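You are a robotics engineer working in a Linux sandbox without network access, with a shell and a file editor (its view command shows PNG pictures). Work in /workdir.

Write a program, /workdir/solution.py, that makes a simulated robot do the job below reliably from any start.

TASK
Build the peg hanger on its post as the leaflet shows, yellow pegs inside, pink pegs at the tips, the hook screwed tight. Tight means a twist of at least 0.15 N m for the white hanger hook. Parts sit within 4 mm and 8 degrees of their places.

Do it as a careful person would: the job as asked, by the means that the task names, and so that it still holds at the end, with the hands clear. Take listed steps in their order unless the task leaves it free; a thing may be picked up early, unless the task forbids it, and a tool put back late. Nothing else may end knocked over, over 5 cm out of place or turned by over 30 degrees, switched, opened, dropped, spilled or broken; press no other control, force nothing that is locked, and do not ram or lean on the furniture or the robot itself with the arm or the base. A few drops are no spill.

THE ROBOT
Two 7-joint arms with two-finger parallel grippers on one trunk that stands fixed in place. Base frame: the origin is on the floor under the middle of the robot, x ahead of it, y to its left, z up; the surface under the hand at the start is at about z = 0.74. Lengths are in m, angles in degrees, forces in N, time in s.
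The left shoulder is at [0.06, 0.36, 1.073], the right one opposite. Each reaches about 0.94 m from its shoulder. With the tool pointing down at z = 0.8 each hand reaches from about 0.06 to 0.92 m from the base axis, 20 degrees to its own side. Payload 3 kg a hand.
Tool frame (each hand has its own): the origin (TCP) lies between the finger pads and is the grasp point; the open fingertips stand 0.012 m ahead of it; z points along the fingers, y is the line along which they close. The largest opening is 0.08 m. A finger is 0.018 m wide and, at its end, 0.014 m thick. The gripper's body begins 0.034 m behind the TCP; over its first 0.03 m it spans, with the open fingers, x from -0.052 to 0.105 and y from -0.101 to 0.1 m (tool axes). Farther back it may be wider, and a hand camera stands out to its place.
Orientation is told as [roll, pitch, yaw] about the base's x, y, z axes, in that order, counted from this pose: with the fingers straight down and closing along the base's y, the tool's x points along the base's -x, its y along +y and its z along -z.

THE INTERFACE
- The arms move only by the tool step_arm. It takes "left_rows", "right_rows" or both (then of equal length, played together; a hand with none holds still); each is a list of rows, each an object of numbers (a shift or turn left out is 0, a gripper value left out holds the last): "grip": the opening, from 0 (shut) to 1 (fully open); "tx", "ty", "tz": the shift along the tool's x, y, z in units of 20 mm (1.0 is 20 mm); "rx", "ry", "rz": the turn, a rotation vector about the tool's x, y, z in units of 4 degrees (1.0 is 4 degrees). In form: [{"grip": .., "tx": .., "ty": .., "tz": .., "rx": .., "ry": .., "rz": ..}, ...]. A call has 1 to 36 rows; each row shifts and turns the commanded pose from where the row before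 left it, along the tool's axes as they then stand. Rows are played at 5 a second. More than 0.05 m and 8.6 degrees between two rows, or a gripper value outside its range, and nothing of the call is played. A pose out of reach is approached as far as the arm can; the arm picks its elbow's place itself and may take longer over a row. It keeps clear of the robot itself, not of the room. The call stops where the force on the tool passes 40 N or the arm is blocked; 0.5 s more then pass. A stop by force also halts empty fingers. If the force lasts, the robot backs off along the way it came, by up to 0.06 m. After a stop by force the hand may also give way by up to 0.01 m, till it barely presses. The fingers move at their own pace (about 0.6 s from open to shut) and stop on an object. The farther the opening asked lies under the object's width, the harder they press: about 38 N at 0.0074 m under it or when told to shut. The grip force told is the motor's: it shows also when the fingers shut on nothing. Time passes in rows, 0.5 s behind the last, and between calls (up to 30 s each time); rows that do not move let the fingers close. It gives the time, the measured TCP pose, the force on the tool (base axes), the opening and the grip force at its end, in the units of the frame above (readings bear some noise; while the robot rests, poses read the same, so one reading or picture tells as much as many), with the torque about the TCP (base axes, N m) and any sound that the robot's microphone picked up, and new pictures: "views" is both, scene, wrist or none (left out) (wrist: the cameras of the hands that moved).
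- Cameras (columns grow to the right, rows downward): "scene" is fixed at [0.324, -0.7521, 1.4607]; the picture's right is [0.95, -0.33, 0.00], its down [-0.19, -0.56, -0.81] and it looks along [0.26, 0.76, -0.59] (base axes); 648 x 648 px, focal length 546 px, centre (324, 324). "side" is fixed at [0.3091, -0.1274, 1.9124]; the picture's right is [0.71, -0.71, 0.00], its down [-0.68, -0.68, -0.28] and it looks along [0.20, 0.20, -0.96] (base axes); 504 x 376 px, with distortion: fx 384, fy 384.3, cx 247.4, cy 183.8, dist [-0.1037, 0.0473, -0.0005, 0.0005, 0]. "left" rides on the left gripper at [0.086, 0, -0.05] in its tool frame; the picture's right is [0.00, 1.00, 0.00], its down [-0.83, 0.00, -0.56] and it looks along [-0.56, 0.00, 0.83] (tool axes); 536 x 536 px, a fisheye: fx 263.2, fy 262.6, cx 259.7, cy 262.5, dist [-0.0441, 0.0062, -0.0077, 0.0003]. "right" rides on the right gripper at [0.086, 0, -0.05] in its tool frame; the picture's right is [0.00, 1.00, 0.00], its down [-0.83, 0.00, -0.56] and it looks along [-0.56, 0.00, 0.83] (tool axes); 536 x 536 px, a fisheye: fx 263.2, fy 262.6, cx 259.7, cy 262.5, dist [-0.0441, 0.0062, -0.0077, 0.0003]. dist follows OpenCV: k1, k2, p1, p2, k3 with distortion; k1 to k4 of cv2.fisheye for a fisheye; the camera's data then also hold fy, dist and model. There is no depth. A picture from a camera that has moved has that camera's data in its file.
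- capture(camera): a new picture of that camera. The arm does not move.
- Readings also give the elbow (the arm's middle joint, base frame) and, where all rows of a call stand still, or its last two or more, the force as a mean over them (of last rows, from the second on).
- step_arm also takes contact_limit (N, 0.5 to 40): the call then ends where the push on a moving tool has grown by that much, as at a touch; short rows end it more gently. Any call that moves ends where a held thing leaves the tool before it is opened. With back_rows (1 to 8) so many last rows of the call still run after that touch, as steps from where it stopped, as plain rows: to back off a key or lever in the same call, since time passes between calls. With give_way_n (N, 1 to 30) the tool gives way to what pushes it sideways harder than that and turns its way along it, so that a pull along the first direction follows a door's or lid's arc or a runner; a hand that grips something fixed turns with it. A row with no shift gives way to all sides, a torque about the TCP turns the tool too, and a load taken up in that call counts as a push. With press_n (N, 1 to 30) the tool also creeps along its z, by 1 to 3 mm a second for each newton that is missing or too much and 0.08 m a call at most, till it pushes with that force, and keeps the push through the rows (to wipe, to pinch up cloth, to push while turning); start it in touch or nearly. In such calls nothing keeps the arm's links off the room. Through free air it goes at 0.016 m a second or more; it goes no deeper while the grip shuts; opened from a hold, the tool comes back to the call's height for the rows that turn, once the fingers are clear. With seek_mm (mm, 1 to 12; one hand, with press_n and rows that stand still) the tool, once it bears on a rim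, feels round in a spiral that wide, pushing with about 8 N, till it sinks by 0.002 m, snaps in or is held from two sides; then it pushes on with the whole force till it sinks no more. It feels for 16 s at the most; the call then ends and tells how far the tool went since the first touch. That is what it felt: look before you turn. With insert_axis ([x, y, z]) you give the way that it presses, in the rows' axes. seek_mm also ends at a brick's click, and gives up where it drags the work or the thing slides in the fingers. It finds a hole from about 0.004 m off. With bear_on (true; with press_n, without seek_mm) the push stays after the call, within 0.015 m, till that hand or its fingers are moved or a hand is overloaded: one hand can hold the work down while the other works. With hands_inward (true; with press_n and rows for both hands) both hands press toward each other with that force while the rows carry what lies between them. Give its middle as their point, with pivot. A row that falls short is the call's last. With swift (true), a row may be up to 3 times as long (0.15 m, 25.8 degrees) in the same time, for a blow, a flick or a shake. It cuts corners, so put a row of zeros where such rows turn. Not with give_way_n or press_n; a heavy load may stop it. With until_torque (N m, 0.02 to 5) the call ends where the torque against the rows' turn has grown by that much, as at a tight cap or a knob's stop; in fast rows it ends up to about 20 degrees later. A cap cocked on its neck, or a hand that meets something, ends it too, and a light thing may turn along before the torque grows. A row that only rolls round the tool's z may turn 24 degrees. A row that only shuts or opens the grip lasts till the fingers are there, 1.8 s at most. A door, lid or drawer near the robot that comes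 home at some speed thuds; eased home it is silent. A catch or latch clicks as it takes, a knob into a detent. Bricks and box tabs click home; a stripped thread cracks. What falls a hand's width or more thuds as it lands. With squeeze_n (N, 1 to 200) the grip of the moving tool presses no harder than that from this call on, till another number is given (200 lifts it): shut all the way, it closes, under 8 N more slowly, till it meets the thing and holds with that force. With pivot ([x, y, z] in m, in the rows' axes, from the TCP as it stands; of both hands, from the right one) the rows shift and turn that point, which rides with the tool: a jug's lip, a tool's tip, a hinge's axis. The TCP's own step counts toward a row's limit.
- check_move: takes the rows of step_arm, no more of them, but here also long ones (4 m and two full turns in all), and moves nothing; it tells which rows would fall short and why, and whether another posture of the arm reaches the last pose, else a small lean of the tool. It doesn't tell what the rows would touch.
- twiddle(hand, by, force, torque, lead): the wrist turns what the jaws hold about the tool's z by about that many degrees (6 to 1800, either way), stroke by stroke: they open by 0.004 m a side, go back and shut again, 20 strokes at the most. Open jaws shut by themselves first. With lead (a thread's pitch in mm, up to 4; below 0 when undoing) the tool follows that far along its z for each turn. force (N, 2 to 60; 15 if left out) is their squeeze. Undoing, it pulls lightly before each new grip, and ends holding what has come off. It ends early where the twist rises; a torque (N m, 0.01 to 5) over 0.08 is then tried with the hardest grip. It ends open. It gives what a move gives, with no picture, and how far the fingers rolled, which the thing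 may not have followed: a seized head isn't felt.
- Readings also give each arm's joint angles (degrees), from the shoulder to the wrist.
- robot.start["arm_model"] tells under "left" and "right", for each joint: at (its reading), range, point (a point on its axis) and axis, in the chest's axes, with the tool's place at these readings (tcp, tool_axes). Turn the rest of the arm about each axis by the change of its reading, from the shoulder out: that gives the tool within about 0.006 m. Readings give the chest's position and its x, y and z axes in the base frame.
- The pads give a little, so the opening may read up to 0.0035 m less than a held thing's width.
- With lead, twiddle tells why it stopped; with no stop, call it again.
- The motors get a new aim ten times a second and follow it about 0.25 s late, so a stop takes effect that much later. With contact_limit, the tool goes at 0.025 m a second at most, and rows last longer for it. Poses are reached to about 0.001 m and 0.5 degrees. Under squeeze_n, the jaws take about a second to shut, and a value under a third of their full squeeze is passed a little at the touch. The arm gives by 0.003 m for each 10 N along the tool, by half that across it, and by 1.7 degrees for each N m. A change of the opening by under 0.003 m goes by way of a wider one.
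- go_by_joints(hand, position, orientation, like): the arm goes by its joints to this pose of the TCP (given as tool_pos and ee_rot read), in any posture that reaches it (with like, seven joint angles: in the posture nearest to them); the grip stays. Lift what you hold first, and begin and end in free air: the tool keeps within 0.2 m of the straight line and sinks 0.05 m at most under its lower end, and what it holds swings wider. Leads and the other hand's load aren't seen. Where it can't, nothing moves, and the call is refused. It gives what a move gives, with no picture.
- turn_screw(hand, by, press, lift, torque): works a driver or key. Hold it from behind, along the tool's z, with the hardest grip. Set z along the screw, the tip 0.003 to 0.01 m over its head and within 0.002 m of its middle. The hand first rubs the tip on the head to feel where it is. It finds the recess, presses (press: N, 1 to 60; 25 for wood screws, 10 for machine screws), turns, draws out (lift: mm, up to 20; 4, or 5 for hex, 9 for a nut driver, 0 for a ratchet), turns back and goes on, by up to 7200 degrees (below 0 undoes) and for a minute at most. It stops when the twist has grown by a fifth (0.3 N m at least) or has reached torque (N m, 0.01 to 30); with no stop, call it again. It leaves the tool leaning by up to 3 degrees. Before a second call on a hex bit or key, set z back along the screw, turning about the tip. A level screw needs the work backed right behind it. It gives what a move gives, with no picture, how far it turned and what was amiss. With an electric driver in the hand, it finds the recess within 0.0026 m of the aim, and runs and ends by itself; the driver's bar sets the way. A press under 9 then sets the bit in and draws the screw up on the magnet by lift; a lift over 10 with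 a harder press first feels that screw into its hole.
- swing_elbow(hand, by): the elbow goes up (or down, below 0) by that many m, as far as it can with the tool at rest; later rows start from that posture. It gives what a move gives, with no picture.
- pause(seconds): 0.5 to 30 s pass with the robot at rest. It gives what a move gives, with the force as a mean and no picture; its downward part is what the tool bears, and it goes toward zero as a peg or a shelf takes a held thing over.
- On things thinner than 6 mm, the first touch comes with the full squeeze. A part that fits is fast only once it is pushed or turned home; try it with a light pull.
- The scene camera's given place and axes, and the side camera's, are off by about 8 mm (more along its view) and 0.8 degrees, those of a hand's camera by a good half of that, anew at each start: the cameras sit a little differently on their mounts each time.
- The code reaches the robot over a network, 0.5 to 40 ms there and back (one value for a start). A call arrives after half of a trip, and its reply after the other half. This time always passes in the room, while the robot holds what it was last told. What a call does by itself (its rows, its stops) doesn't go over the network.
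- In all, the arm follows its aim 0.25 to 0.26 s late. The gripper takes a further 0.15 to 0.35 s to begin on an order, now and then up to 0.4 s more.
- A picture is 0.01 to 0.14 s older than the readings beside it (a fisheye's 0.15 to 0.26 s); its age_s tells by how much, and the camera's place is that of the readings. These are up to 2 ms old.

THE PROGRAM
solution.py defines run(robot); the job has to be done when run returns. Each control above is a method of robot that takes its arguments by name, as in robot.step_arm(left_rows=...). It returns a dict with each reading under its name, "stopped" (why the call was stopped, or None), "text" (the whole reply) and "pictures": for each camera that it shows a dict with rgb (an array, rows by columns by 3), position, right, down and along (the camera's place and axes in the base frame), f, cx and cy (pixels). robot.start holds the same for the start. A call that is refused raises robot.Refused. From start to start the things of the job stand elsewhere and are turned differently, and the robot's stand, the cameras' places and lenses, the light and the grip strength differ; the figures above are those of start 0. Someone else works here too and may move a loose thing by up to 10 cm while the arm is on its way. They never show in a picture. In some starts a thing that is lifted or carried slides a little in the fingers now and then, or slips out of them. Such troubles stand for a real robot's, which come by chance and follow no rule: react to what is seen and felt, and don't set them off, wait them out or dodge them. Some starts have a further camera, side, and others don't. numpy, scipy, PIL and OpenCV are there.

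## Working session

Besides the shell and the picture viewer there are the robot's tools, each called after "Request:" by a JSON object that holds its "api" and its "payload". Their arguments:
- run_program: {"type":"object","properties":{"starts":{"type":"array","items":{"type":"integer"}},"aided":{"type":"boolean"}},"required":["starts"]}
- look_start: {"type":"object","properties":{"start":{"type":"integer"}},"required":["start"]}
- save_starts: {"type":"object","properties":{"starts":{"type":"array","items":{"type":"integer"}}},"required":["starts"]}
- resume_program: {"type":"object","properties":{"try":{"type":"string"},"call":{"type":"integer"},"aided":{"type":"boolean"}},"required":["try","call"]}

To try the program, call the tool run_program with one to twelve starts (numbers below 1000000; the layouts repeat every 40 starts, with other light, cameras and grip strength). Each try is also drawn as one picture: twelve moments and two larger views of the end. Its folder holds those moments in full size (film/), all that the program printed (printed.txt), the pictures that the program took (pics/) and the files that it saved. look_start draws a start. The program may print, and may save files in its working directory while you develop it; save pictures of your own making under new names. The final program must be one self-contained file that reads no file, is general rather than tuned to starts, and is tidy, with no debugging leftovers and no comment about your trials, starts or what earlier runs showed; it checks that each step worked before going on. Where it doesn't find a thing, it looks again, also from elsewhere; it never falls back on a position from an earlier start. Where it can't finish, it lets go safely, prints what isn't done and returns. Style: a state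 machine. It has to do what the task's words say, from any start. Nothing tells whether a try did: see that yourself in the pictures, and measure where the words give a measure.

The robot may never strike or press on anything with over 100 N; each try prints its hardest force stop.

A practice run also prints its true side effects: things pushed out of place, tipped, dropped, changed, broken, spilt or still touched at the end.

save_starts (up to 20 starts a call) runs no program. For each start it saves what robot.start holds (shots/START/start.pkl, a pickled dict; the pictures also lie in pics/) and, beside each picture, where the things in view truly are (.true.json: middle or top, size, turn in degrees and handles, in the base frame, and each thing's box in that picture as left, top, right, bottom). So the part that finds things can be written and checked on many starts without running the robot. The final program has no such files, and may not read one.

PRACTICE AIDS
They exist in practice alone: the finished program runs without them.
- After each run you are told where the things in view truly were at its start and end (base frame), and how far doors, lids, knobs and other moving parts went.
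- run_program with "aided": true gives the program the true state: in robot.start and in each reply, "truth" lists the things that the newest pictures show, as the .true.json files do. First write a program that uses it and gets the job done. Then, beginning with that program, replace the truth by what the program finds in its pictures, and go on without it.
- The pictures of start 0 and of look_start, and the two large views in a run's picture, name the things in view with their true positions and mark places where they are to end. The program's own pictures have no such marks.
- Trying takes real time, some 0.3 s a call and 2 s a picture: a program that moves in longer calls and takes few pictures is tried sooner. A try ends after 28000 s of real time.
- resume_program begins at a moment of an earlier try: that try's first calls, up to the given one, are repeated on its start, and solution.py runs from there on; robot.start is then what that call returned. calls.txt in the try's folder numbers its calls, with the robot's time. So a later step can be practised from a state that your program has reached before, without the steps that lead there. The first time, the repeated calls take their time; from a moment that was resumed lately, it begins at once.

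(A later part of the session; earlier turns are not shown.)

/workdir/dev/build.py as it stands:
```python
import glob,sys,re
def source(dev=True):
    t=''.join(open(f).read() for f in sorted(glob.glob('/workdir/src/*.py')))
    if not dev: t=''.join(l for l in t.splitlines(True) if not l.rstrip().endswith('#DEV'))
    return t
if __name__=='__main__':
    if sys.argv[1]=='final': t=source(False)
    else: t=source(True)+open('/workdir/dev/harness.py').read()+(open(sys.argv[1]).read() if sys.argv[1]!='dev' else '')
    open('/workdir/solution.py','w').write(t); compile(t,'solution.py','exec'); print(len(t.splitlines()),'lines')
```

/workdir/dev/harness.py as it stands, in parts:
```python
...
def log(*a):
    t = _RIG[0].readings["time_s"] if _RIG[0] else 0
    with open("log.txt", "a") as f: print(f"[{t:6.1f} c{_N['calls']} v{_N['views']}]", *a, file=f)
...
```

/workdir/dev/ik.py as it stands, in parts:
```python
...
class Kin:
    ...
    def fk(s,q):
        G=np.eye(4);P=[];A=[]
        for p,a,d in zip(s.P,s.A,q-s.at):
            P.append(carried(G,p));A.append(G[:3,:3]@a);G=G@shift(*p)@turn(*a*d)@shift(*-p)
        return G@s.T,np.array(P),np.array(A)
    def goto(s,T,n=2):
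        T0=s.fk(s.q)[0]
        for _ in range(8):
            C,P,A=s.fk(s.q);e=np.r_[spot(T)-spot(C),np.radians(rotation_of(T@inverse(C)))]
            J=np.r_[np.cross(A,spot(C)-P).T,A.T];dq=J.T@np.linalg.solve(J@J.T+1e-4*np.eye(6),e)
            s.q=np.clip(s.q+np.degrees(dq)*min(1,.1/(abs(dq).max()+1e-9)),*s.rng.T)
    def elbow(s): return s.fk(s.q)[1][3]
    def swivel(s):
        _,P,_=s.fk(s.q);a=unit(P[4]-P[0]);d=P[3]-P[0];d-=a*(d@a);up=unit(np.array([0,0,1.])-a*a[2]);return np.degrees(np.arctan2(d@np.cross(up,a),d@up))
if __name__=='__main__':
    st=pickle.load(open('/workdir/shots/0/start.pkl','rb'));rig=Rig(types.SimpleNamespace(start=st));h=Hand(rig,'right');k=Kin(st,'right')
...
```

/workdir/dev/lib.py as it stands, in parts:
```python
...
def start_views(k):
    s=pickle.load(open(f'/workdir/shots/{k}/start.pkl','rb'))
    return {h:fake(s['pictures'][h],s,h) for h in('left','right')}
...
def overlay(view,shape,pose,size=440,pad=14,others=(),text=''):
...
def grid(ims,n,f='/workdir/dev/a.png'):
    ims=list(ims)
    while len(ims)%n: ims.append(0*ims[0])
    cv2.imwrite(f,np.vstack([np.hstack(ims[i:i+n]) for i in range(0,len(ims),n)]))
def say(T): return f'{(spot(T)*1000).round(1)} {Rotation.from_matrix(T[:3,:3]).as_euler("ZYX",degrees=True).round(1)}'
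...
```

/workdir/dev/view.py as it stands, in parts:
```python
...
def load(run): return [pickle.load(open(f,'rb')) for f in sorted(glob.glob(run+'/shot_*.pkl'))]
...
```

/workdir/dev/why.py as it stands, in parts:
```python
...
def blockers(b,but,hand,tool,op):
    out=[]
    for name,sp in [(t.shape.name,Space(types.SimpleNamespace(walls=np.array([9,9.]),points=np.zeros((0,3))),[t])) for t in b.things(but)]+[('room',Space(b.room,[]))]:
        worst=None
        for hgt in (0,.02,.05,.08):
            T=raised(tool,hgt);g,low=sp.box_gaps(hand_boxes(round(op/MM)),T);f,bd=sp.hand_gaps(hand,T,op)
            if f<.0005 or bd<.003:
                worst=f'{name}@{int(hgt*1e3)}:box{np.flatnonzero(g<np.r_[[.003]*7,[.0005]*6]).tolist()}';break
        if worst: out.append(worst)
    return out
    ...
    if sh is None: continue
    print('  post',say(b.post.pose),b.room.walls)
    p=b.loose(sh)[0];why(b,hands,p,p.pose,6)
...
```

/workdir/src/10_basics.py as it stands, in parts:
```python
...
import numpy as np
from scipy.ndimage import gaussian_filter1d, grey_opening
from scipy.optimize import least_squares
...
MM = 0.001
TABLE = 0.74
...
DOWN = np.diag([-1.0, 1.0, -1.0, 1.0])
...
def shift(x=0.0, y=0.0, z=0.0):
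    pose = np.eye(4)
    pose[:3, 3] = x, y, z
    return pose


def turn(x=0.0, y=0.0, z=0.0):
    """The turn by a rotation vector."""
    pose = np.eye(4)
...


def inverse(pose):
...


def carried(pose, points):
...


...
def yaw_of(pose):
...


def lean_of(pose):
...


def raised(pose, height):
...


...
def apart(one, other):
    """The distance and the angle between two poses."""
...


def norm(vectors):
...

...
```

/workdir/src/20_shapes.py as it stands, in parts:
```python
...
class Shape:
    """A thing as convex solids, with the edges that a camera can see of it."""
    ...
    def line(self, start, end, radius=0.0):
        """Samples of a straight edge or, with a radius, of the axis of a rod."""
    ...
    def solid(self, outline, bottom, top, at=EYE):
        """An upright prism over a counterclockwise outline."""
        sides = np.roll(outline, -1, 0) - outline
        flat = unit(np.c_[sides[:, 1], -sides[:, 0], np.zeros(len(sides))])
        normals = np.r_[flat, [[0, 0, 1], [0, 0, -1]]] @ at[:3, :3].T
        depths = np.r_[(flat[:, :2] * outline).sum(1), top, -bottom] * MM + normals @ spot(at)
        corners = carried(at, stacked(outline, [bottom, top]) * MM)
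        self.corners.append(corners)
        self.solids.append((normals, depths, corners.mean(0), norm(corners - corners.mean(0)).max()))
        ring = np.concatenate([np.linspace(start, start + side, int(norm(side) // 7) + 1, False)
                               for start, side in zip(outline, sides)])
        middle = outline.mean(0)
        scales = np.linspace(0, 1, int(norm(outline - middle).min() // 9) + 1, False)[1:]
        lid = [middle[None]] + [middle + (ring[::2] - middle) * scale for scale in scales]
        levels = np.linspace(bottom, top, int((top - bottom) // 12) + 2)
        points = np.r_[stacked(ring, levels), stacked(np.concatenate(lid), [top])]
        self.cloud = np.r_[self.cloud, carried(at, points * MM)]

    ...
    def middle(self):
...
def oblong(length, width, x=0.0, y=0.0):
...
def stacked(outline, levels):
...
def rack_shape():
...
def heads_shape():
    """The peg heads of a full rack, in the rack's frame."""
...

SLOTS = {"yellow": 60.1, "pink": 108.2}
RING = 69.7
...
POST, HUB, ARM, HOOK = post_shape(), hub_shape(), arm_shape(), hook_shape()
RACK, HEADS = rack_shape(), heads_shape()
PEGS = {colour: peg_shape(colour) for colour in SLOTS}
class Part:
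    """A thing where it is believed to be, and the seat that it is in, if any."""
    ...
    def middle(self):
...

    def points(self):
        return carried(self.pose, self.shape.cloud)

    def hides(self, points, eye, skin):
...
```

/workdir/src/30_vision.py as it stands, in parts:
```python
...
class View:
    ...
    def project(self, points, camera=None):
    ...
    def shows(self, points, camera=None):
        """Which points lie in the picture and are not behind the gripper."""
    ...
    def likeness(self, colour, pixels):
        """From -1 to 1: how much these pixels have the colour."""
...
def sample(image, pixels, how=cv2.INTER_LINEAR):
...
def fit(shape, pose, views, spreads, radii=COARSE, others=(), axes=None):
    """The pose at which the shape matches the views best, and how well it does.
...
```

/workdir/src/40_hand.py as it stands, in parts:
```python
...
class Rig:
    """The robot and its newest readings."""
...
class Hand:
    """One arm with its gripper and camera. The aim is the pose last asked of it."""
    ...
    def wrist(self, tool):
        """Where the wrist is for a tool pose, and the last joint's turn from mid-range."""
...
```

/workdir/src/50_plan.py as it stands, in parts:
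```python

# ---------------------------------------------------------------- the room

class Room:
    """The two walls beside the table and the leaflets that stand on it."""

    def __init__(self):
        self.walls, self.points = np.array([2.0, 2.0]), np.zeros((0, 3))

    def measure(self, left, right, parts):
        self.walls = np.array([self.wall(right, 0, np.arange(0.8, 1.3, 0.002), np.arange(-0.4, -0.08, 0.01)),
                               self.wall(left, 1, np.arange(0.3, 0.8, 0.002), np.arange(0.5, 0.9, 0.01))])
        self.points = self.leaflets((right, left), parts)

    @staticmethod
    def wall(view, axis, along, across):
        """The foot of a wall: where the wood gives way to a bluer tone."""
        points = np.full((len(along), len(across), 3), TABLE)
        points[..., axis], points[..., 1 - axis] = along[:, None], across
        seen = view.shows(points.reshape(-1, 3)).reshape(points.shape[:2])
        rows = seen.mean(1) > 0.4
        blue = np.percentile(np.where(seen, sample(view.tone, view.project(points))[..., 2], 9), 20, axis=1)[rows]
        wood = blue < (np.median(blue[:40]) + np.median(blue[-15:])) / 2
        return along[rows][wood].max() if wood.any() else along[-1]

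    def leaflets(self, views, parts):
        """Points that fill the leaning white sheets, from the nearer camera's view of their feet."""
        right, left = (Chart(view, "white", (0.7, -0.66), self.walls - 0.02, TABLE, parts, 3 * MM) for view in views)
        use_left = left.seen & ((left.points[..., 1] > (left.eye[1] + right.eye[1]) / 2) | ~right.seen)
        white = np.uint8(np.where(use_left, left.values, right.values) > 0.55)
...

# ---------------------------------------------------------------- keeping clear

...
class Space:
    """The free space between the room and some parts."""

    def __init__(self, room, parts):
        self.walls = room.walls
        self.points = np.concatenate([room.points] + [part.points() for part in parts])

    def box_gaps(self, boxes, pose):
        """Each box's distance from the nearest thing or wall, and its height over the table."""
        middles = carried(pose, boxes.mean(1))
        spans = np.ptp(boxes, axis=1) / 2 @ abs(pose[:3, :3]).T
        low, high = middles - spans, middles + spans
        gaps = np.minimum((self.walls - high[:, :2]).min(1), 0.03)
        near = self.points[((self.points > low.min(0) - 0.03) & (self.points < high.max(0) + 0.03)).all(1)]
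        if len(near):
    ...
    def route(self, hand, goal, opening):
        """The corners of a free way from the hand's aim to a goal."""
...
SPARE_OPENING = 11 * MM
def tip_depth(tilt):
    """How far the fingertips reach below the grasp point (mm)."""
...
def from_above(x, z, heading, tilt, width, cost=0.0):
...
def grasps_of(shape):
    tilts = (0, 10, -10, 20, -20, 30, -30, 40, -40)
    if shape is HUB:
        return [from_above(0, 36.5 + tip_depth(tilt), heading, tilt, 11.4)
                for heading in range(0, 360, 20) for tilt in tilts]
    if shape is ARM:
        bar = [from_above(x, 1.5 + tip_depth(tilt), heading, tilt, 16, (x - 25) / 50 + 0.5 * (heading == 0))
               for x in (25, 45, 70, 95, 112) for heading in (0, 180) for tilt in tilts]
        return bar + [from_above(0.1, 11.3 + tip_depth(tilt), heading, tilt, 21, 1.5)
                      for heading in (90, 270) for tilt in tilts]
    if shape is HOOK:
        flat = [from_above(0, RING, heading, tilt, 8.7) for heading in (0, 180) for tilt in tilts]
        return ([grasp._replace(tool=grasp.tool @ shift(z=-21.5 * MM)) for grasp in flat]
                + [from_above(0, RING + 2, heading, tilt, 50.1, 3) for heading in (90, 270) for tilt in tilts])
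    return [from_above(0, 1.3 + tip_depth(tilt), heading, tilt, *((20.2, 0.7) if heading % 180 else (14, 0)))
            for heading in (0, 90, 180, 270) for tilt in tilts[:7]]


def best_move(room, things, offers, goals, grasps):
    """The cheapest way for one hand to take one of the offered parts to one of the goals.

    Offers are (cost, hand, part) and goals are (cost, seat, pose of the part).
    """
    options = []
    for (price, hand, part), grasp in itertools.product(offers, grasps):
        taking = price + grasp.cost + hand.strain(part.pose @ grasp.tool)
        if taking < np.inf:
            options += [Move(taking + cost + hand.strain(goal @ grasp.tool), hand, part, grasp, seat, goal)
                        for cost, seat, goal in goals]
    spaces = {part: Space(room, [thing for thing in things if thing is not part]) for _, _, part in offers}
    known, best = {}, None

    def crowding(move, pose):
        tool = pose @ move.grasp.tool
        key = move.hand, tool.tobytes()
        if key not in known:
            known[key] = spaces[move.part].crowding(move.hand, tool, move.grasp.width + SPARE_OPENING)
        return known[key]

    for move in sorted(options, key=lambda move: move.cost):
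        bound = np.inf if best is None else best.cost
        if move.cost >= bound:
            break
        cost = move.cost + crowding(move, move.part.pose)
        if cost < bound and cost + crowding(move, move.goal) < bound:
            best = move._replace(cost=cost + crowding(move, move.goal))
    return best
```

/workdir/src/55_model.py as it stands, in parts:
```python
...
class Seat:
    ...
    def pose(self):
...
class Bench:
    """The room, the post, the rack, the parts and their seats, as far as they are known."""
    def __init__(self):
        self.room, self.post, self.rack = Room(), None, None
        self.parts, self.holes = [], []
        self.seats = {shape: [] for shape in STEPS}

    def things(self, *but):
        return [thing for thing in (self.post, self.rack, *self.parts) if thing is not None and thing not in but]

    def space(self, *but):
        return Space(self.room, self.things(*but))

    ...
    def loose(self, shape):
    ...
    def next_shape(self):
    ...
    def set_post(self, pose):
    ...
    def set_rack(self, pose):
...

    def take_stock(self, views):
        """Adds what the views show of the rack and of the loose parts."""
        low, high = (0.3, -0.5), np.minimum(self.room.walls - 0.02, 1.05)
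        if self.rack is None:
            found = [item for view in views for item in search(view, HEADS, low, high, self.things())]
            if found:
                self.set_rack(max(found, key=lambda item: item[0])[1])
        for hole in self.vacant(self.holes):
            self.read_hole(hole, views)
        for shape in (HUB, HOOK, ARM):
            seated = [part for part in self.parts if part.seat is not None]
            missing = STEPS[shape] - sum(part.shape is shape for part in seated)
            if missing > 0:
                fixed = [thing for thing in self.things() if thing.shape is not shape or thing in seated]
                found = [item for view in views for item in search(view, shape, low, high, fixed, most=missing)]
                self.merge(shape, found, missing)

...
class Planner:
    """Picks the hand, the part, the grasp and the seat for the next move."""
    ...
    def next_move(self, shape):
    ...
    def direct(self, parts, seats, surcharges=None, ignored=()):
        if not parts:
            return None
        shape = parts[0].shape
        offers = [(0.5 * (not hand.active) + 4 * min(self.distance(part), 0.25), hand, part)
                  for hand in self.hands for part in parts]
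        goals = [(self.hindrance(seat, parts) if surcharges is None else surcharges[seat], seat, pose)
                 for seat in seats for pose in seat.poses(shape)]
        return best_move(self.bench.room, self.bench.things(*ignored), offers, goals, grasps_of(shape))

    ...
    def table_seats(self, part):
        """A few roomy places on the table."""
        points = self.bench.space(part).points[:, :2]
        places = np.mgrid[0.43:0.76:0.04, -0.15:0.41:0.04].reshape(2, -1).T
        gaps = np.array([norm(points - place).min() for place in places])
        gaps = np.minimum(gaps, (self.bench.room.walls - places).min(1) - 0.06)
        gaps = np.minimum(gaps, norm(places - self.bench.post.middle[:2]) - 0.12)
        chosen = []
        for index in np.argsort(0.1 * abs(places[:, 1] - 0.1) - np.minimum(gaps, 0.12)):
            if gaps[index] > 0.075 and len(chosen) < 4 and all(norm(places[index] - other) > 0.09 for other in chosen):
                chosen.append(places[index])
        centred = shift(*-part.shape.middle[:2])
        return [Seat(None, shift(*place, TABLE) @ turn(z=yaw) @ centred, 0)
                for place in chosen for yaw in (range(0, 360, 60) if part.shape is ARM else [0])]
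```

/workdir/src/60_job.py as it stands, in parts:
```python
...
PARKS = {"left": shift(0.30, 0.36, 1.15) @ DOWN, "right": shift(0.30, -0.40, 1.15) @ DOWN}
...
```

View /workdir/dev/a.png

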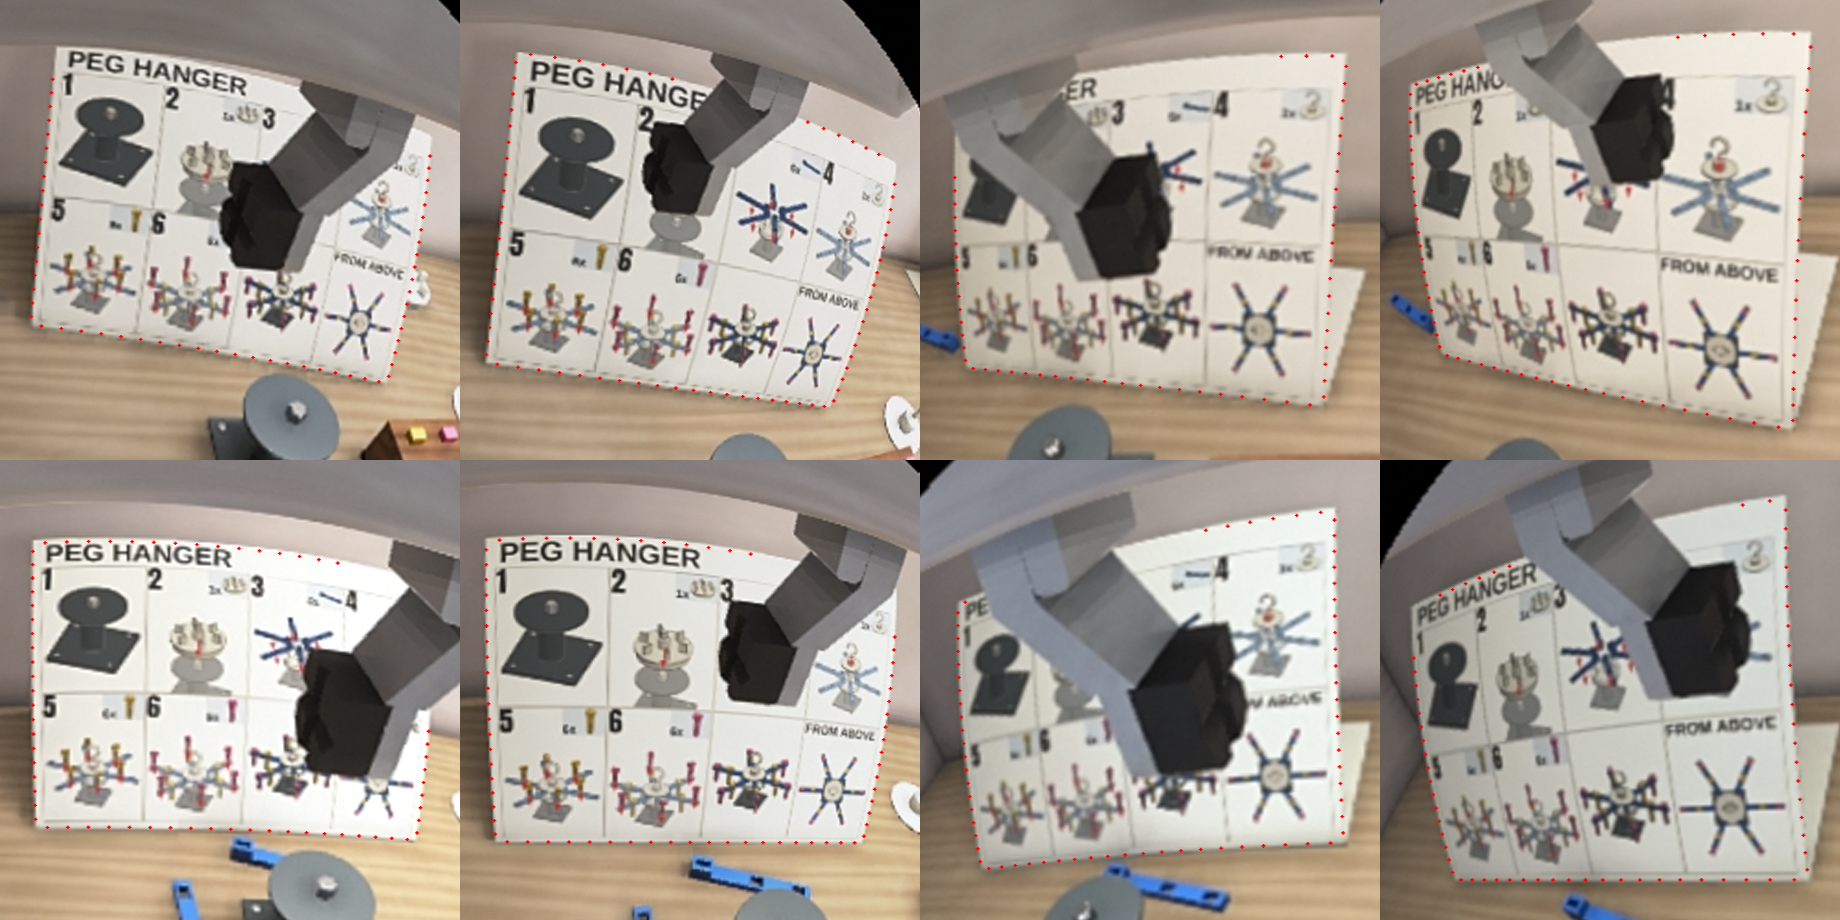

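```bash
cd /workdir; python - <<'E'
f='/workdir/src/20_shapes.py';t=open(f).read()
t=t.replace('''SLOTS = {''','''def leaflet_shape():
    """A leaning sheet on a flat foot; the origin is under the middle of its lower edge."""
    shape = Shape("leaflet", "white", spacing=12.0)
    corners = carried(SHEET, stacked(oblong(297, 420, 148.5), [0]) * MM) / MM
    for start, end in zip(corners, np.roll(corners, 1, 0)):
        shape.line(start, end)
    shape.solid(oblong(297, 420, 148.5), -2, 0, SHEET)
    shape.solid(oblong(195, 420, 102), 0, 3)
    return shape


SHEET = shift(z=7 * MM) @ turn(y=-60)
SLOTS = {''')
t=t.replace("RACK, HEADS = rack_shape(), heads_shape()","RACK, HEADS, LEAFLET = rack_shape(), heads_shape(), leaflet_shape()")
t=t.replace("        lid = [middle[None]] + [middle + (ring[::2] - middle) * scale for scale in scales]","        lid = [middle[None]] + [middle + (ring[::round(1.6 / scale)] - middle) * scale for scale in scales]")
t=t.replace('''    def points(self):
        return carried(self.pose, self.shape.cloud)
''','''    def points(self):
        return carried(self.pose, self.shape.cloud)
''')
open(f,'w').write(t)
f='/workdir/src/50_plan.py';t=open(f).read()
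a=t.index('# ---------------------------------------------------------------- the room');b=t.index('# ---------------------------------------------------------------- keeping clear')
t=t[:a]+'''# ---------------------------------------------------------------- the room

def find_wall(view, axis, along, across):
    """The foot of a wall: where the wood gives way to a bluer tone."""
    points = np.full((len(along), len(across), 3), TABLE)
    points[..., axis], points[..., 1 - axis] = along[:, None], across
    seen = view.shows(points.reshape(-1, 3)).reshape(points.shape[:2])
    rows = seen.mean(1) > 0.4
    blue = np.percentile(np.where(seen, sample(view.tone, view.project(points))[..., 2], 9), 20, axis=1)[rows]
    wood = blue < (np.median(blue[:40]) + np.median(blue[-15:])) / 2
    return along[rows][wood].max() if wood.any() else along[-1]


def find_leaflet(views, low, high):
    """Where between two lines of y a leaflet stands, white within its edges and less so around them."""
    ring = np.concatenate([np.linspace(start, end, 10, False)
                           for start, end in zip(oblong(2, 2), np.roll(oblong(2, 2), 1, 0))])
    probes = np.concatenate([stacked(ring * np.add([148.5, 210], margin) + [148.5, 0], [0])
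                             for margin in (-9, -22, 9, 22)])
    poses = [shift(x, y, TABLE) @ turn(z=yaw) for x in np.arange(0.74, 1.0, 0.012)
             for y in np.arange(low, high, 0.015) for yaw in range(-15, 16, 3)]
    points = np.array([carried(pose @ SHEET, probes * MM) for pose in poses])
    signs = np.repeat([1, -1], len(probes) // 2)
    scores = sum(view.likeness("white", view.project(points)) @ signs for view in views)
    return fit(LEAFLET, poses[scores.argmax()], views, (8, 8, 3, 0, 0, 2))


'''+t[b:]
t=t.replace('''    """The free space between the room and some parts."""

    def __init__(self, room, parts):
        self.walls = room.walls
        self.points = np.concatenate([room.points] + [part.points() for part in parts])
''','''    """The free space between the walls (x of the back one, y of the left one) and some things."""

    def __init__(self, walls, things):
        self.walls = walls
        self.points = np.concatenate([np.zeros((0, 3))] + [thing.points() for thing in things])
''')
t=t.replace("def best_move(room, things","def best_move(walls, things").replace("Space(room, [thing","Space(walls, [thing")
t=t.replace('''    tilts = (0, 10, -10, 20, -20, 30, -30, 40, -40)
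    if shape is HUB:
        return [from_above(0, 36.5 + tip_depth(tilt), heading, tilt, 11.4)
                for heading in range(0, 360, 20) for tilt in tilts]
''','''    tilts = (0, 10, -10, 20, -20, 30, -30, 40, -40)
    if shape is HUB:
        tabs = [from_above(36, 20 + tip_depth(tilt), heading, tilt, 6, 3) for heading in (0, 180) for tilt in tilts]
        return ([from_above(0, 36.5 + tip_depth(tilt), heading, tilt, 11.4)
                 for heading in range(0, 360, 20) for tilt in tilts]
                + [grasp._replace(tool=turn(z=yaw) @ grasp.tool) for grasp in tabs for yaw in range(0, 360, 60)])
''')
t=t.replace("for heading in (0, 90, 180, 270) for tilt in tilts[:7]]","for heading in (0, 90, 180, 270) for tilt in (*tilts[:7], 5, -5, 15, -15)]")
open(f,'w').write(t)
f='/workdir/src/55_model.py';t=open(f).read()
t=t.replace("self.room, self.post, self.rack = Room(), None, None\n        self.parts, self.holes = [], []","self.walls, self.post, self.rack = np.array([2.0, 2.0]), None, None\n        self.leaflets, self.parts, self.holes = [], [], []")
t=t.replace("        return [thing for thing in (self.post, self.rack, *self.parts) if thing is not None and thing not in but]","        everything = self.post, self.rack, *self.leaflets, *self.parts\n        return [thing for thing in everything if thing is not None and thing not in but]")
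t=t.replace("self.room.walls","self.walls").replace("Space(self.room,","Space(self.walls,").replace("self.bench.room.walls","self.bench.walls").replace("self.bench.room","self.bench.walls")
t=t.replace('''    def take_stock(self, views):''','''    def measure_room(self, left, right):
        """Finds the walls and the leaflets in the two hands' views from their lookouts."""
        self.walls = np.array([find_wall(right[-1], 0, np.arange(0.8, 1.3, 0.002), np.arange(-0.4, -0.08, 0.01)),
                               find_wall(left[-1], 1, np.arange(0.3, 0.8, 0.002), np.arange(0.5, 0.9, 0.01))])
        found = find_leaflet(left + right, -0.1, 0.3), find_leaflet(right, -0.9, -0.5)
        self.leaflets = [Part(LEAFLET, pose) for pose, _ in found]
        log("room", self.walls, [(say(pose), round(match, 2)) for pose, match in found])  #DEV

    def take_stock(self, views):''')
open(f,'w').write(t)
f='/workdir/src/10_basics.py';t=open(f).read()
t=t.replace("gaussian_filter1d, grey_opening","gaussian_filter1d")
open(f,'w').write(t)
E
cd dev; echo '
LOG=[]
def log(*a): LOG.append(a)' >> lib.py
cat > t7.py <<'E'
from lib import *
L=pickle.load(open('layouts.pkl','rb'));ims=[]
print(len(LEAFLET.cloud),len(RACK.cloud),len(HUB.cloud),len(HOOK.cloud))
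for k in range(20):
    V=start_views(k);b=Bench();t=time.time();b.measure_room([V['left']],[V['right']]);print(k,say(L[k]['parts'][0][1])[:12],*LOG[-1][1:],round(time.time()-t,1))
    L[k]['leaflets']=[p.pose for p in b.leaflets];L[k].pop('points',0)
    ims+=[overlay(V['left'],LEAFLET,b.leaflets[0].pose,200),overlay(V['right'],LEAFLET,b.leaflets[1].pose,200)]
pickle.dump(L,open('layouts.pkl','wb'));grid(ims,8)
E
python t7.py | sed 's/np.float64//g; s/  */ /g'
```

```text
3953 1093 744 567
0 [660. 150. 7 [1.04 0.636] [('[814.9 185.6 740.6] [1.9 0. 0. ]', (0.85)), ('[ 824.7 -652.5 739. ] [0.2 0. 0. ]', (0.87))] 1.1
1 [710. 150. 7 [1.104 0.636] [('[887.9 192.6 741.1] [0.4 0. 0. ]', (0.63)), ('[ 883.3 -673.5 739.6] [-0. 0. 0.]', (0.85))] 1.1
2 [660. 50. 7 [1.04 0.542] [('[838.7 102.1 742.5] [0.9 0. 0. ]', (0.65)), ('[ 823. -740.9 740.7] [0.5 0. 0. ]', (0.87))] 1.2
3 [660. 50. 7 [1.042 0.536] [('[838.1 100.4 737.4] [-0.3 0. 0. ]', (0.68)), ('[ 821.4 -749.2 740.7] [-0. 0. 0.]', (0.89))] 1.1
4 [710. 100. 7 [1.082 0.604] [('[886. 168.3 742.4] [-0.7 0. 0. ]', (0.81)), ('[ 873.2 -693. 738.4] [0.4 0. 0. ]', (0.9))] 1.3
5 [660. 50. 7 [1.034 0.526] [('[789.6 64.1 738.9] [-10.1 0. 0. ]', (0.63)), ('[ 823.4 -730.5 738.6] [0.6 0. 0. ]', (0.87))] 1.3
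6 [660. 50. 7 [1.046 0.54 ] [('[839.9 92. 733.8] [0.6 0. 0. ]', (0.65)), ('[ 831.4 -763.1 737.8] [0.2 0. 0. ]', (0.91))] 1.4
7 [710. 50. 7 [1.096 0.554] [('[889.4 98.5 740.4] [-0.2 0. 0. ]', (0.78)), ('[ 874.7 -750.9 743.1] [-0.1 0. 0. ]', (0.83))] 1.3
8 [660. 100. 7 [1.034 0.584] [('[827.4 142.4 740.8] [0.9 0. 0. ]', (0.6)), ('[ 822.5 -700.2 738.5] [0.3 0. 0. ]', (0.81))] 1.2
9 [660. 150. 7 [1.032 0.65 ] [('[824. 166. 740.8] [-0.6 0. 0. ]', (0.73)), ('[ 819.1 -633.5 739.7] [-0. 0. 0.]', (0.74))] 1.3
10 [660. 50. 7 [1.032 0.53 ] [('[813.6 51. 733.9] [-3.6 0. 0. ]', (0.75)), ('[ 818.3 -748.5 739. ] [0.2 0. 0. ]', (0.88))] 1.2
11 [710. 100. 7 [1.1 0.582] [('[876. 146.3 742.6] [-0.9 0. 0. ]', (0.77)), ('[ 881.2 -703. 739.4] [-0.1 0. 0. ]', (0.88))] 1.3
12 [660. 150. 7 [1.034 0.642] [('[834.3 202.8 740.5] [-0.5 0. 0. ]', (0.74)), ('[ 825.1 -647.7 735.7] [0.9 0. 0. ]', (0.71))] 1.4
13 [710. 100. 7 [1.082 0.604] [('[846.6 131.3 737.2] [-0.4 0. 0. ]', (0.79)), ('[ 867.9 -708.1 741.2] [-0.3 0. 0. ]', (0.85))] 1.3
14 [660. 50. 7 [1.034 0.542] [('[823.6 155.4 741.5] [2.9 0. 0. ]', (0.63)), ('[ 822.1 -738.7 735.8] [0.7 0. 0. ]', (0.71))] 1.1
15 [710. 50. 7 [1.072 0.538] [('[866. 127.4 740.3] [2.6 0. 0. ]', (0.65)), ('[ 858.4 -749.6 739.6] [0.7 0. 0. ]', (0.7))] 1.3
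16 [660. 150. 7 [1.036 0.648] [('[835. 201. 736.4] [-0.2 0. 0. ]', (0.75)), ('[ 823.2 -643.1 741. ] [0.2 0. 0. ]', (0.92))] 1.3
17 [660. 150. 7 [1.05 0.64] [('[798.5 113.9 747.6] [-5.6 0. 0. ]', (0.71)), ('[ 828.5 -655.8 740.3] [0. 0. 0.]', (0.84))] 1.2
18 [660. 50. 7 [1.036 0.538] [('[825.8 95.3 745.1] [-0. 0. 0.]', (0.56)), ('[ 815.4 -739.7 741.2] [0. 0. 0.]', (0.87))] 1.3
19 [710. 100. 7 [1.082 0.586] [('[854.4 191.8 736.2] [-4.7 0. 0. ]', (0.96)), ('[ 867.9 -700.7 738.1] [-0.1 0. 0. ]', (0.86))] 1.4
```

View /workdir/dev/a.png

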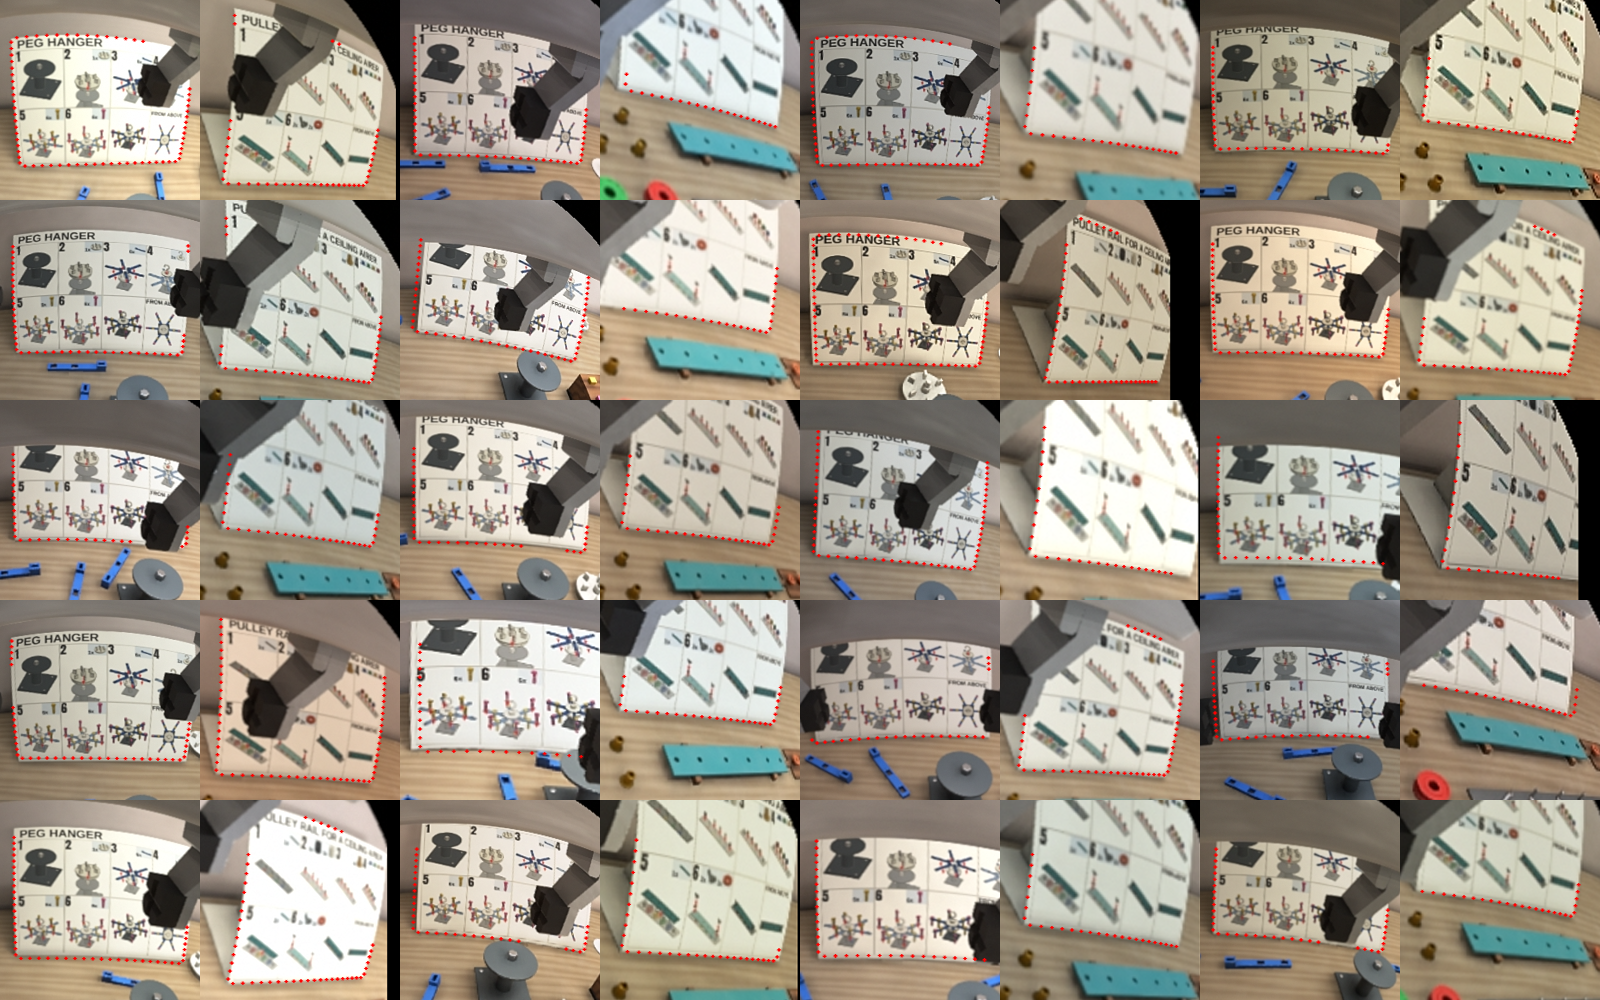

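```bash
cd /workdir/dev; cat > sim.py <<'E'
from ik import *
import sys,os
L=pickle.load(open('/workdir/dev/layouts.pkl','rb'))
SH={'hub':HUB,'arm':ARM,'hook':HOOK}
def make(k,L=L):
    s=pickle.load(open(f'/workdir/shots/{k%20}/start.pkl','rb'));rig=Rig(types.SimpleNamespace(start=s))
    hands=[Hand(rig,h) for h in('left','right')];b=Bench();b.walls=L[k]['walls'];b.leaflets=[Part(LEAFLET,P) for P in L[k]['leaflets']]
    for n,P in L[k]['parts']:
        if n=='post': b.set_post(P)
        elif n=='rack': b.set_rack(P if abs(yaw_of(P))<90 else P@turn(z=180))
        else: b.parts.append(Part(SH[n],P))
    for h,c in zip(b.holes,'YPYYPPYYPPPY'): b.parts.append(Part(PEGS['yellow' if c=='Y' else 'pink'],h.pose,h))
    return b,hands
def sim(k,L=L,routes=True):
    b,hands=make(k,L);pl=Planner(b,hands);out=[];t=time.time();paths={h.side:[('start',[h.aim])] for h in hands}
    for n in range(34):
        sh=b.next_shape()
        if sh is None: break
        m=pl.next_move(sh)
        if not m: out.append('STUCK '+sh.name+str([(p.middle*1000).round() for p in b.loose(sh)][:3]));break
        h=m.hand;tool=m.part.pose@m.grasp.tool;final=m.seat in b.seats[m.part.shape];note=''
        def go(h,T,op,tag):
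            try: w=b.space(h.load).route(h,T,op);r=''
            except Setback: r='!'+tag;w=[raised(h.aim,.05),T]
            paths[h.side].append((tag,w));h.aim=T;return r
        def put(T): h.aim=T;paths[h.side].append(('s',[T]))
        for o in hands:
            if o is not h and o.active and routes: note+=go(o,PARKS[o.side],.03,'p')
            o.active=o is h
        if routes:
            note+=go(h,raised(tool,.045),m.grasp.width+SPARE_OPENING,'a');put(tool)
            put(raised(tool,(m.part.seat.depth if m.part.seat else 0)+.015));h.load,h.hold=m.part,inverse(m.grasp.tool)
            note+=go(h,raised(m.goal@m.grasp.tool,m.seat.depth+.022),m.grasp.width,'c');h.load=None;put(m.goal@m.grasp.tool);put(raised(m.goal@m.grasp.tool,.045))
        m.part.pose=m.goal@shift(z=-.0095*(sh is HOOK and final));b.put(m.part,m.seat)
        tilt=round(lean_of(m.grasp.tool@DOWN))
        out.append(('' if final else 'RELAY:')+h.side[0].upper()+m.part.shape.name[0]+(f'/{tilt}' if tilt else '')+('w' if m.grasp.width>.02 or m.grasp.width<.007 else '')+(f'({m.cost:.0f})' if m.cost>5 else '')+note)
    print(k,' '.join(out),f'{time.time()-t:.0f}s',flush=True)
    if routes: pickle.dump(paths,open(f'/tmp/paths{k}.pkl','wb'))
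if __name__=='__main__':
    for k in map(int,sys.argv[1:]): sim(k)
E
cat > simall.sh <<'E'
export OMP_NUM_THREADS=1 OPENBLAS_NUM_THREADS=1
cd /workdir/dev
python sim.py 0 1 2 3 4 5 6 7 8 9 > s1.txt 2>&1 &
python sim.py 10 11 12 13 14 15 16 17 18 19 > s2.txt 2>&1; wait; cat s1.txt s2.txt
E
sed -i 's/Space(types.SimpleNamespace(walls=np.array(\[9,9.\]),points=np.zeros((0,3))),\[t\])/Space(np.array([9,9.]),[t])/; s/Space(b.room,/Space(b.walls,/; s/b.room.walls/b.walls/' why.py
bash simall.sh
```

```text
0 Rh/10 La La/10 La La La La Rh/10 Ly Ry Ly Ly Ly Ly Lp Lp/5 Lp Lp Lp Rp 10s
1 Lh RELAY:La/10w RELAY:La/10w La La La La RELAY:La/20w(5) La La Rh/30w(9) Ly/5 Ry/5 Ly Ly Ly Ly Lp/10 Lp/10 Rp Lp Lp Lp 15s
2 Rh La La La La La RELAY:Law La Rh/30(6) Ly/10 RELAY:Ry Ly/10 Ry/5 Ry Ry Ry Lp/5 Rp/15 Lp/20 Rp Rp Rp 10s
3 RELAY:La/10w Rh Ra/20 Ra Ra La La La Rh/20 Ry Ly Ry Ly Ly RELAY:Ly/15w Ly Rp/15w Lp Lp Lpw Lpw Lpw 13s
4 Lh La/30(7)!c RELAY:La/20w(6) La La La La La Rh/40(7) Ly/5 Ly RELAY:Ry Ly Ry Ry Ry Rp/30w(6) Lp/5 Lp/15w Rp Rp Rp 13s
5 Rh/30w(8) La La La La La RELAY:La/20w(8) La Rh Ry/5 Ly Ry Ly Ly STUCK yellow peg[array([645., -98., 779.])] 7s
6 Lh!c RELAY:Ra/20w(6) La La La La La RELAY:La/20w(6) La Rh/20 Ry Ly Ry Ly Ly Ly Rp/15 Lp/5 Lp Lp Lp Rp 13s
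7 Rh La Ra Ra La La RELAY:La/10(5) La/10 Rh/10 Ly/10 Ly Ry Ly/5 Ry Ry Rp/30w(5) Lp/15 Rp Lp Lp Rp 9s
8 Rh RELAY:La/30w(11) La/20(6) La La La La La Rh/30 Ly Ry Ly Ly Ly Ry Lp/10 Lp Lp Lp Rp Rp 14s
9 Lh La La La La La La/10 Rh/10 Ly Ry Ly Ly/5 Ly/10 Ry Lp/5 Lp Lp Lp Rp Rp 8s
10 Lh La La La La La STUCK arm[array([906., 354., 750.])] 3s
11 Lh/20 La/20(6) La La La La RELAY:La/20w(6) La Rh/10 Ly/10 Ry Ly Ly/5 Ly/10 Ly Lp/15(6) Lp/15 Rp Lp Lp Rp 13s
12 Rh/40(7) Ra/10 La La La La La Rh/10 Ly Ry Ly Ly Ly Ly Lp/5 Lp Lp Lp Lp Lp 9s
13 Lh RELAY:La/20w(6) La La La Ra/10(5) La STUCK arm[array([803.,  88., 750.])] 17s
14 Rh La La Ra La La STUCK arm[array([ 657., -111.,  750.])] 15s
15 Rh/10 Ra RELAY:La/10w La La La La La/10 Rh/10 Ly/10(6) RELAY:Ry Ly/5 Ly/20 Ry Ry Ry Rp/30w(5) Lp/20w Lp/20 Rp Rp Rp 13s
16 Rh/20!c RELAY:Law(6)!c La La La La La/10 La/10 Rh/10 Ly Ry Ly Ly/5 Ry Ry Lp/5 Lp Lp Lp/5 Rp Rp 12s
17 Lh La La La La La La/20 Rh/30 Ly Ry Ly Ly Ly Ly/10 Lp Lp/5 Lp Lp Rp Rp 9s
18 Rh RELAY:Ra/10w(6) La/10 Ra Ra Ra La La Rh Ry/10 Ly Ry Ly/10 Ry Ry Rp/15 Lp Lp Lp Lp/10 Rp 10s
19 Lh Ra/40(9) Ra La La La La Rh/30w(8) Ly/5 RELAY:Ry Ly Ly/30(6) Ry Ry Ry Rp/30w(8) Lp/20w Lp/20 Rp Rp Rp 9s
```

```bash
cd /workdir/dev; cat > post.py <<'E'
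from ik import *
from sim import PARKS
def like_of(h,k):
    T=k.fk(k.q)[0];w,roll=h.wrist(T);ray=w-h.shoulder;d=norm(ray)
    up=np.degrees(np.arctan2(ray[2],norm(ray[:2]))+np.arccos(np.clip((d*d+.3266**2-.3928**2)/(2*d*.3266),-1,1)))
    return np.array([np.degrees(np.arctan2(ray[1],ray[0]))*h.sign*SG,75.4-up,0,k.q[3],0,k.q[5],h.sign*roll-45])
SG=-1
for policy in sys.argv[1:]:
  res=[]
  for n in range(20):
    st=pickle.load(open(f'/workdir/shots/{n}/start.pkl','rb'));rig=Rig(types.SimpleNamespace(start=st));paths=pickle.load(open(f'/tmp/paths{n}.pkl','rb'));row=[]
    for side in('left','right'):
        h=Hand(rig,side);k=Kin(st,side);ey=[];qs=[];sw=[];err=[];resets=0;dev=[0]
        for tag,way in paths[side][1:]:
            for i,T in enumerate(way):
                top=int(np.argmax([h.aim[2,3]]+[w[2,3] for w in way])) if i==0 else top
                if tag in policy and i==top and abs(k.swivel())>12 and abs(k.elbow()[1]-0)>-1:
                    q0=k.q.copy();k.q=like_of(h,k);miss=apart(k.fk(k.q)[0],h.aim)
                    for _ in range(4): k.goto(h.aim)
                    dev.append(max(apart(k.fk(q0+(k.q-q0)*a)[0],h.aim)[0] for a in(.25,.5,.75)));resets+=1
                for p in h.line(h.aim,T,.02,5):
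                    k.goto(p);ey.append(k.elbow()[1]*h.sign);qs.append(k.q);sw.append(k.swivel());err.append(apart(k.fk(k.q)[0],p)[0])
                h.aim=T
        qs=np.array(qs);marg=np.minimum(qs-k.rng[:,0],k.rng[:,1]-qs).min(0)
        row.append(f'{side[0]} ey {max(ey):.2f} sw {np.abs(sw).max():3.0f} q1 {abs(qs[:,0]).max():3.0f} marg {marg.min():3.0f}@{marg.argmin()+1} err {max(err)*1e3:2.0f} resets {resets:2d} dev {max(dev)*1e3:3.0f}')
    print(policy,n,' | '.join(row),flush=True)
E
export OMP_NUM_THREADS=1; (timeout 570 python post.py x > s1.txt 2>&1 &); timeout 570 python post.py ap > s2.txt 2>&1; cat s1.txt s2.txt
```

```text
x 0 l ey 0.50 sw  82 q1 129 marg   0@7 err  0 resets  0 dev   0 | r ey 0.42 sw  30 q1  41 marg  15@4 err  0 resets  0 dev   0
x 1 l ey 0.43 sw  47 q1 134 marg  19@4 err  0 resets  0 dev   0 | r ey 0.53 sw  49 q1  71 marg  15@4 err  0 resets  0 dev   0
x 2 l ey 0.46 sw  89 q1 122 marg  13@2 err  0 resets  0 dev   0 | r ey 0.41 sw  15 q1  59 marg  16@4 err  0 resets  0 dev   0
x 3 l ey 0.34 sw  84 q1 142 marg   9@4 err  0 resets  0 dev   0 | r ey 0.69 sw 109 q1 164 marg   0@1 err 108 resets  0 dev   0
x 4 l ey 0.44 sw  91 q1 143 marg   0@7 err  0 resets  0 dev   0 | r ey 0.68 sw  97 q1 164 marg   0@1 err 195 resets  0 dev   0
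x 5 l ey 0.50 sw  33 q1  80 marg  16@4 err  0 resets  0 dev   0 | r ey 0.68 sw 105 q1 164 marg   0@1 err 95 resets  0 dev   0
x 6 l ey 0.54 sw  45 q1 155 marg   0@3 err  0 resets  0 dev   0 | r ey 0.69 sw 108 q1 164 marg   0@1 err 108 resets  0 dev   0
x 7 l ey 0.49 sw  64 q1 142 marg  16@7 err  0 resets  0 dev   0 | r ey 0.69 sw 106 q1 164 marg   0@1 err 114 resets  0 dev   0
x 8 l ey 0.45 sw  32 q1  60 marg   0@7 err  0 resets  0 dev   0 | r ey 0.67 sw  91 q1 164 marg   0@1 err 33 resets  0 dev   0
x 9 l ey 0.53 sw  46 q1 158 marg   0@3 err  2 resets  0 dev   0 | r ey 0.64 sw  86 q1 164 marg   0@1 err 240 resets  0 dev   0
x 10 l ey 0.46 sw  42 q1  56 marg  21@4 err  0 resets  0 dev   0 | r ey 0.39 sw  16 q1  15 marg  20@4 err  0 resets  0 dev   0
x 11 l ey 0.61 sw  66 q1 149 marg   2@3 err  0 resets  0 dev   0 | r ey 0.54 sw  85 q1 164 marg   0@1 err 195 resets  0 dev   0
x 12 l ey 0.45 sw  37 q1  40 marg  15@4 err  0 resets  0 dev   0 | r ey 0.52 sw  45 q1  78 marg  18@4 err  0 resets  0 dev   0
x 13 l ey 0.44 sw  31 q1  37 marg  19@4 err  0 resets  0 dev   0 | r ey 0.41 sw  12 q1  38 marg  15@4 err  0 resets  0 dev   0
x 14 l ey 0.43 sw  17 q1  60 marg  16@4 err  0 resets  0 dev   0 | r ey 0.56 sw  59 q1  64 marg  16@4 err  0 resets  0 dev   0
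x 15 l ey 0.51 sw  47 q1 157 marg   0@3 err  2 resets  0 dev   0 | r ey 0.64 sw  76 q1 145 marg  13@2 err  0 resets  0 dev   0
x 16 l ey 0.53 sw  49 q1 158 marg   0@3 err  2 resets  0 dev   0 | r ey 0.41 sw  34 q1  37 marg  18@4 err  0 resets  0 dev   0
x 17 l ey 0.53 sw  42 q1 148 marg   5@3 err  0 resets  0 dev   0 | r ey 0.52 sw  44 q1  82 marg  15@4 err  0 resets  0 dev   0
x 18 l ey 0.56 sw  54 q1 156 marg   0@3 err  2 resets  0 dev   0 | r ey 0.57 sw  83 q1 164 marg   0@1 err 81 resets  0 dev   0
ap 0 l ey 0.43 sw  39 q1  52 marg  15@4 err  0 resets  5 dev  10 | r ey 0.41 sw  26 q1  32 marg  15@4 err  0 resets  2 dev   3
ap 1 l ey 0.46 sw  38 q1  62 marg  17@4 err  0 resets  8 dev  20 | r ey 0.43 sw  26 q1  29 marg  15@4 err  0 resets  1 dev   3
ap 2 l ey 0.44 sw  32 q1  48 marg  18@4 err  0 resets  4 dev   9 | r ey 0.40 sw  18 q1  61 marg  16@4 err  0 resets  4 dev   7
ap 3 l ey 0.53 sw  64 q1  79 marg   9@4 err  0 resets  6 dev  25 | r ey 0.48 sw  37 q1  65 marg  13@4 err  0 resets  3 dev   7
ap 4 l ey 0.45 sw  49 q1  63 marg  18@4 err  0 resets  3 dev  28 | r ey 0.38 sw  50 q1 164 marg   0@1 err  3 resets  4 dev 254
ap 5 l ey 0.54 sw  43 q1  99 marg  16@4 err  0 resets  3 dev   9 | r ey 0.62 sw  74 q1  78 marg  17@4 err  0 resets  1 dev  30
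ap 6 l ey 0.52 sw  39 q1  90 marg  17@4 err  0 resets  5 dev  25 | r ey 0.59 sw  65 q1  84 marg   8@4 err  0 resets  4 dev  23
ap 7 l ey 0.49 sw  38 q1  62 marg  17@4 err  0 resets  8 dev  31 | r ey 0.54 sw  53 q1  59 marg  16@4 err  0 resets  5 dev  22
ap 8 l ey 0.53 sw  42 q1  64 marg   0@7 err  0 resets  9 dev  24 | r ey 0.49 sw  40 q1  51 marg  14@4 err  0 resets  3 dev   8
ap 9 l ey 0.40 sw  46 q1  63 marg  16@7 err  0 resets  3 dev  14 | r ey 0.56 sw  57 q1  62 marg  18@4 err  0 resets  4 dev  17
ap 10 l ey 0.40 sw  30 q1  56 marg  21@4 err  0 resets  2 dev  29 | r ey 0.39 sw  16 q1  15 marg  20@4 err  0 resets  0 dev   0
ap 11 l ey 0.50 sw  52 q1  78 marg  17@4 err  0 resets  7 dev  23 | r ey 0.41 sw  17 q1  41 marg  17@4 err  0 resets  2 dev   1
ap 12 l ey 0.44 sw  28 q1  58 marg  15@4 err  0 resets  2 dev   6 | r ey 0.39 sw  33 q1  78 marg  17@4 err  0 resets  1 dev   5
ap 13 l ey 0.44 sw  28 q1  42 marg  19@4 err  0 resets  2 dev  13 | r ey 0.38 sw  15 q1  30 marg  15@4 err  0 resets  1 dev   1
ap 14 l ey 0.41 sw  20 q1  46 marg  16@4 err  0 resets  2 dev   2 | r ey 0.46 sw  33 q1  40 marg  16@4 err  0 resets  1 dev   6
ap 15 l ey 0.41 sw  51 q1  64 marg  16@4 err  0 resets  4 dev  51 | r ey 0.38 sw  45 q1  70 marg  16@4 err  0 resets  2 dev  11
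ap 16 l ey 0.42 sw  30 q1  48 marg   8@4 err  0 resets  3 dev  13 | r ey 0.43 sw  33 q1  62 marg  18@4 err  0 resets  3 dev  10
ap 17 l ey 0.51 sw  43 q1  58 marg  14@4 err  0 resets  5 dev  11 | r ey 0.43 sw  21 q1  55 marg  14@4 err  0 resets  2 dev   2
ap 18 l ey 0.39 sw  36 q1  69 marg  16@4 err  0 resets  7 dev  16 | r ey 0.47 sw  35 q1  46 marg  14@4 err  0 resets  3 dev   6
ap 19 l ey 0.46 sw  55 q1  39 marg  18@4 err  0 resets  6 dev  58 | r ey 0.44 sw  38 q1  52 marg  17@4 err  0 resets  5 dev  13
```

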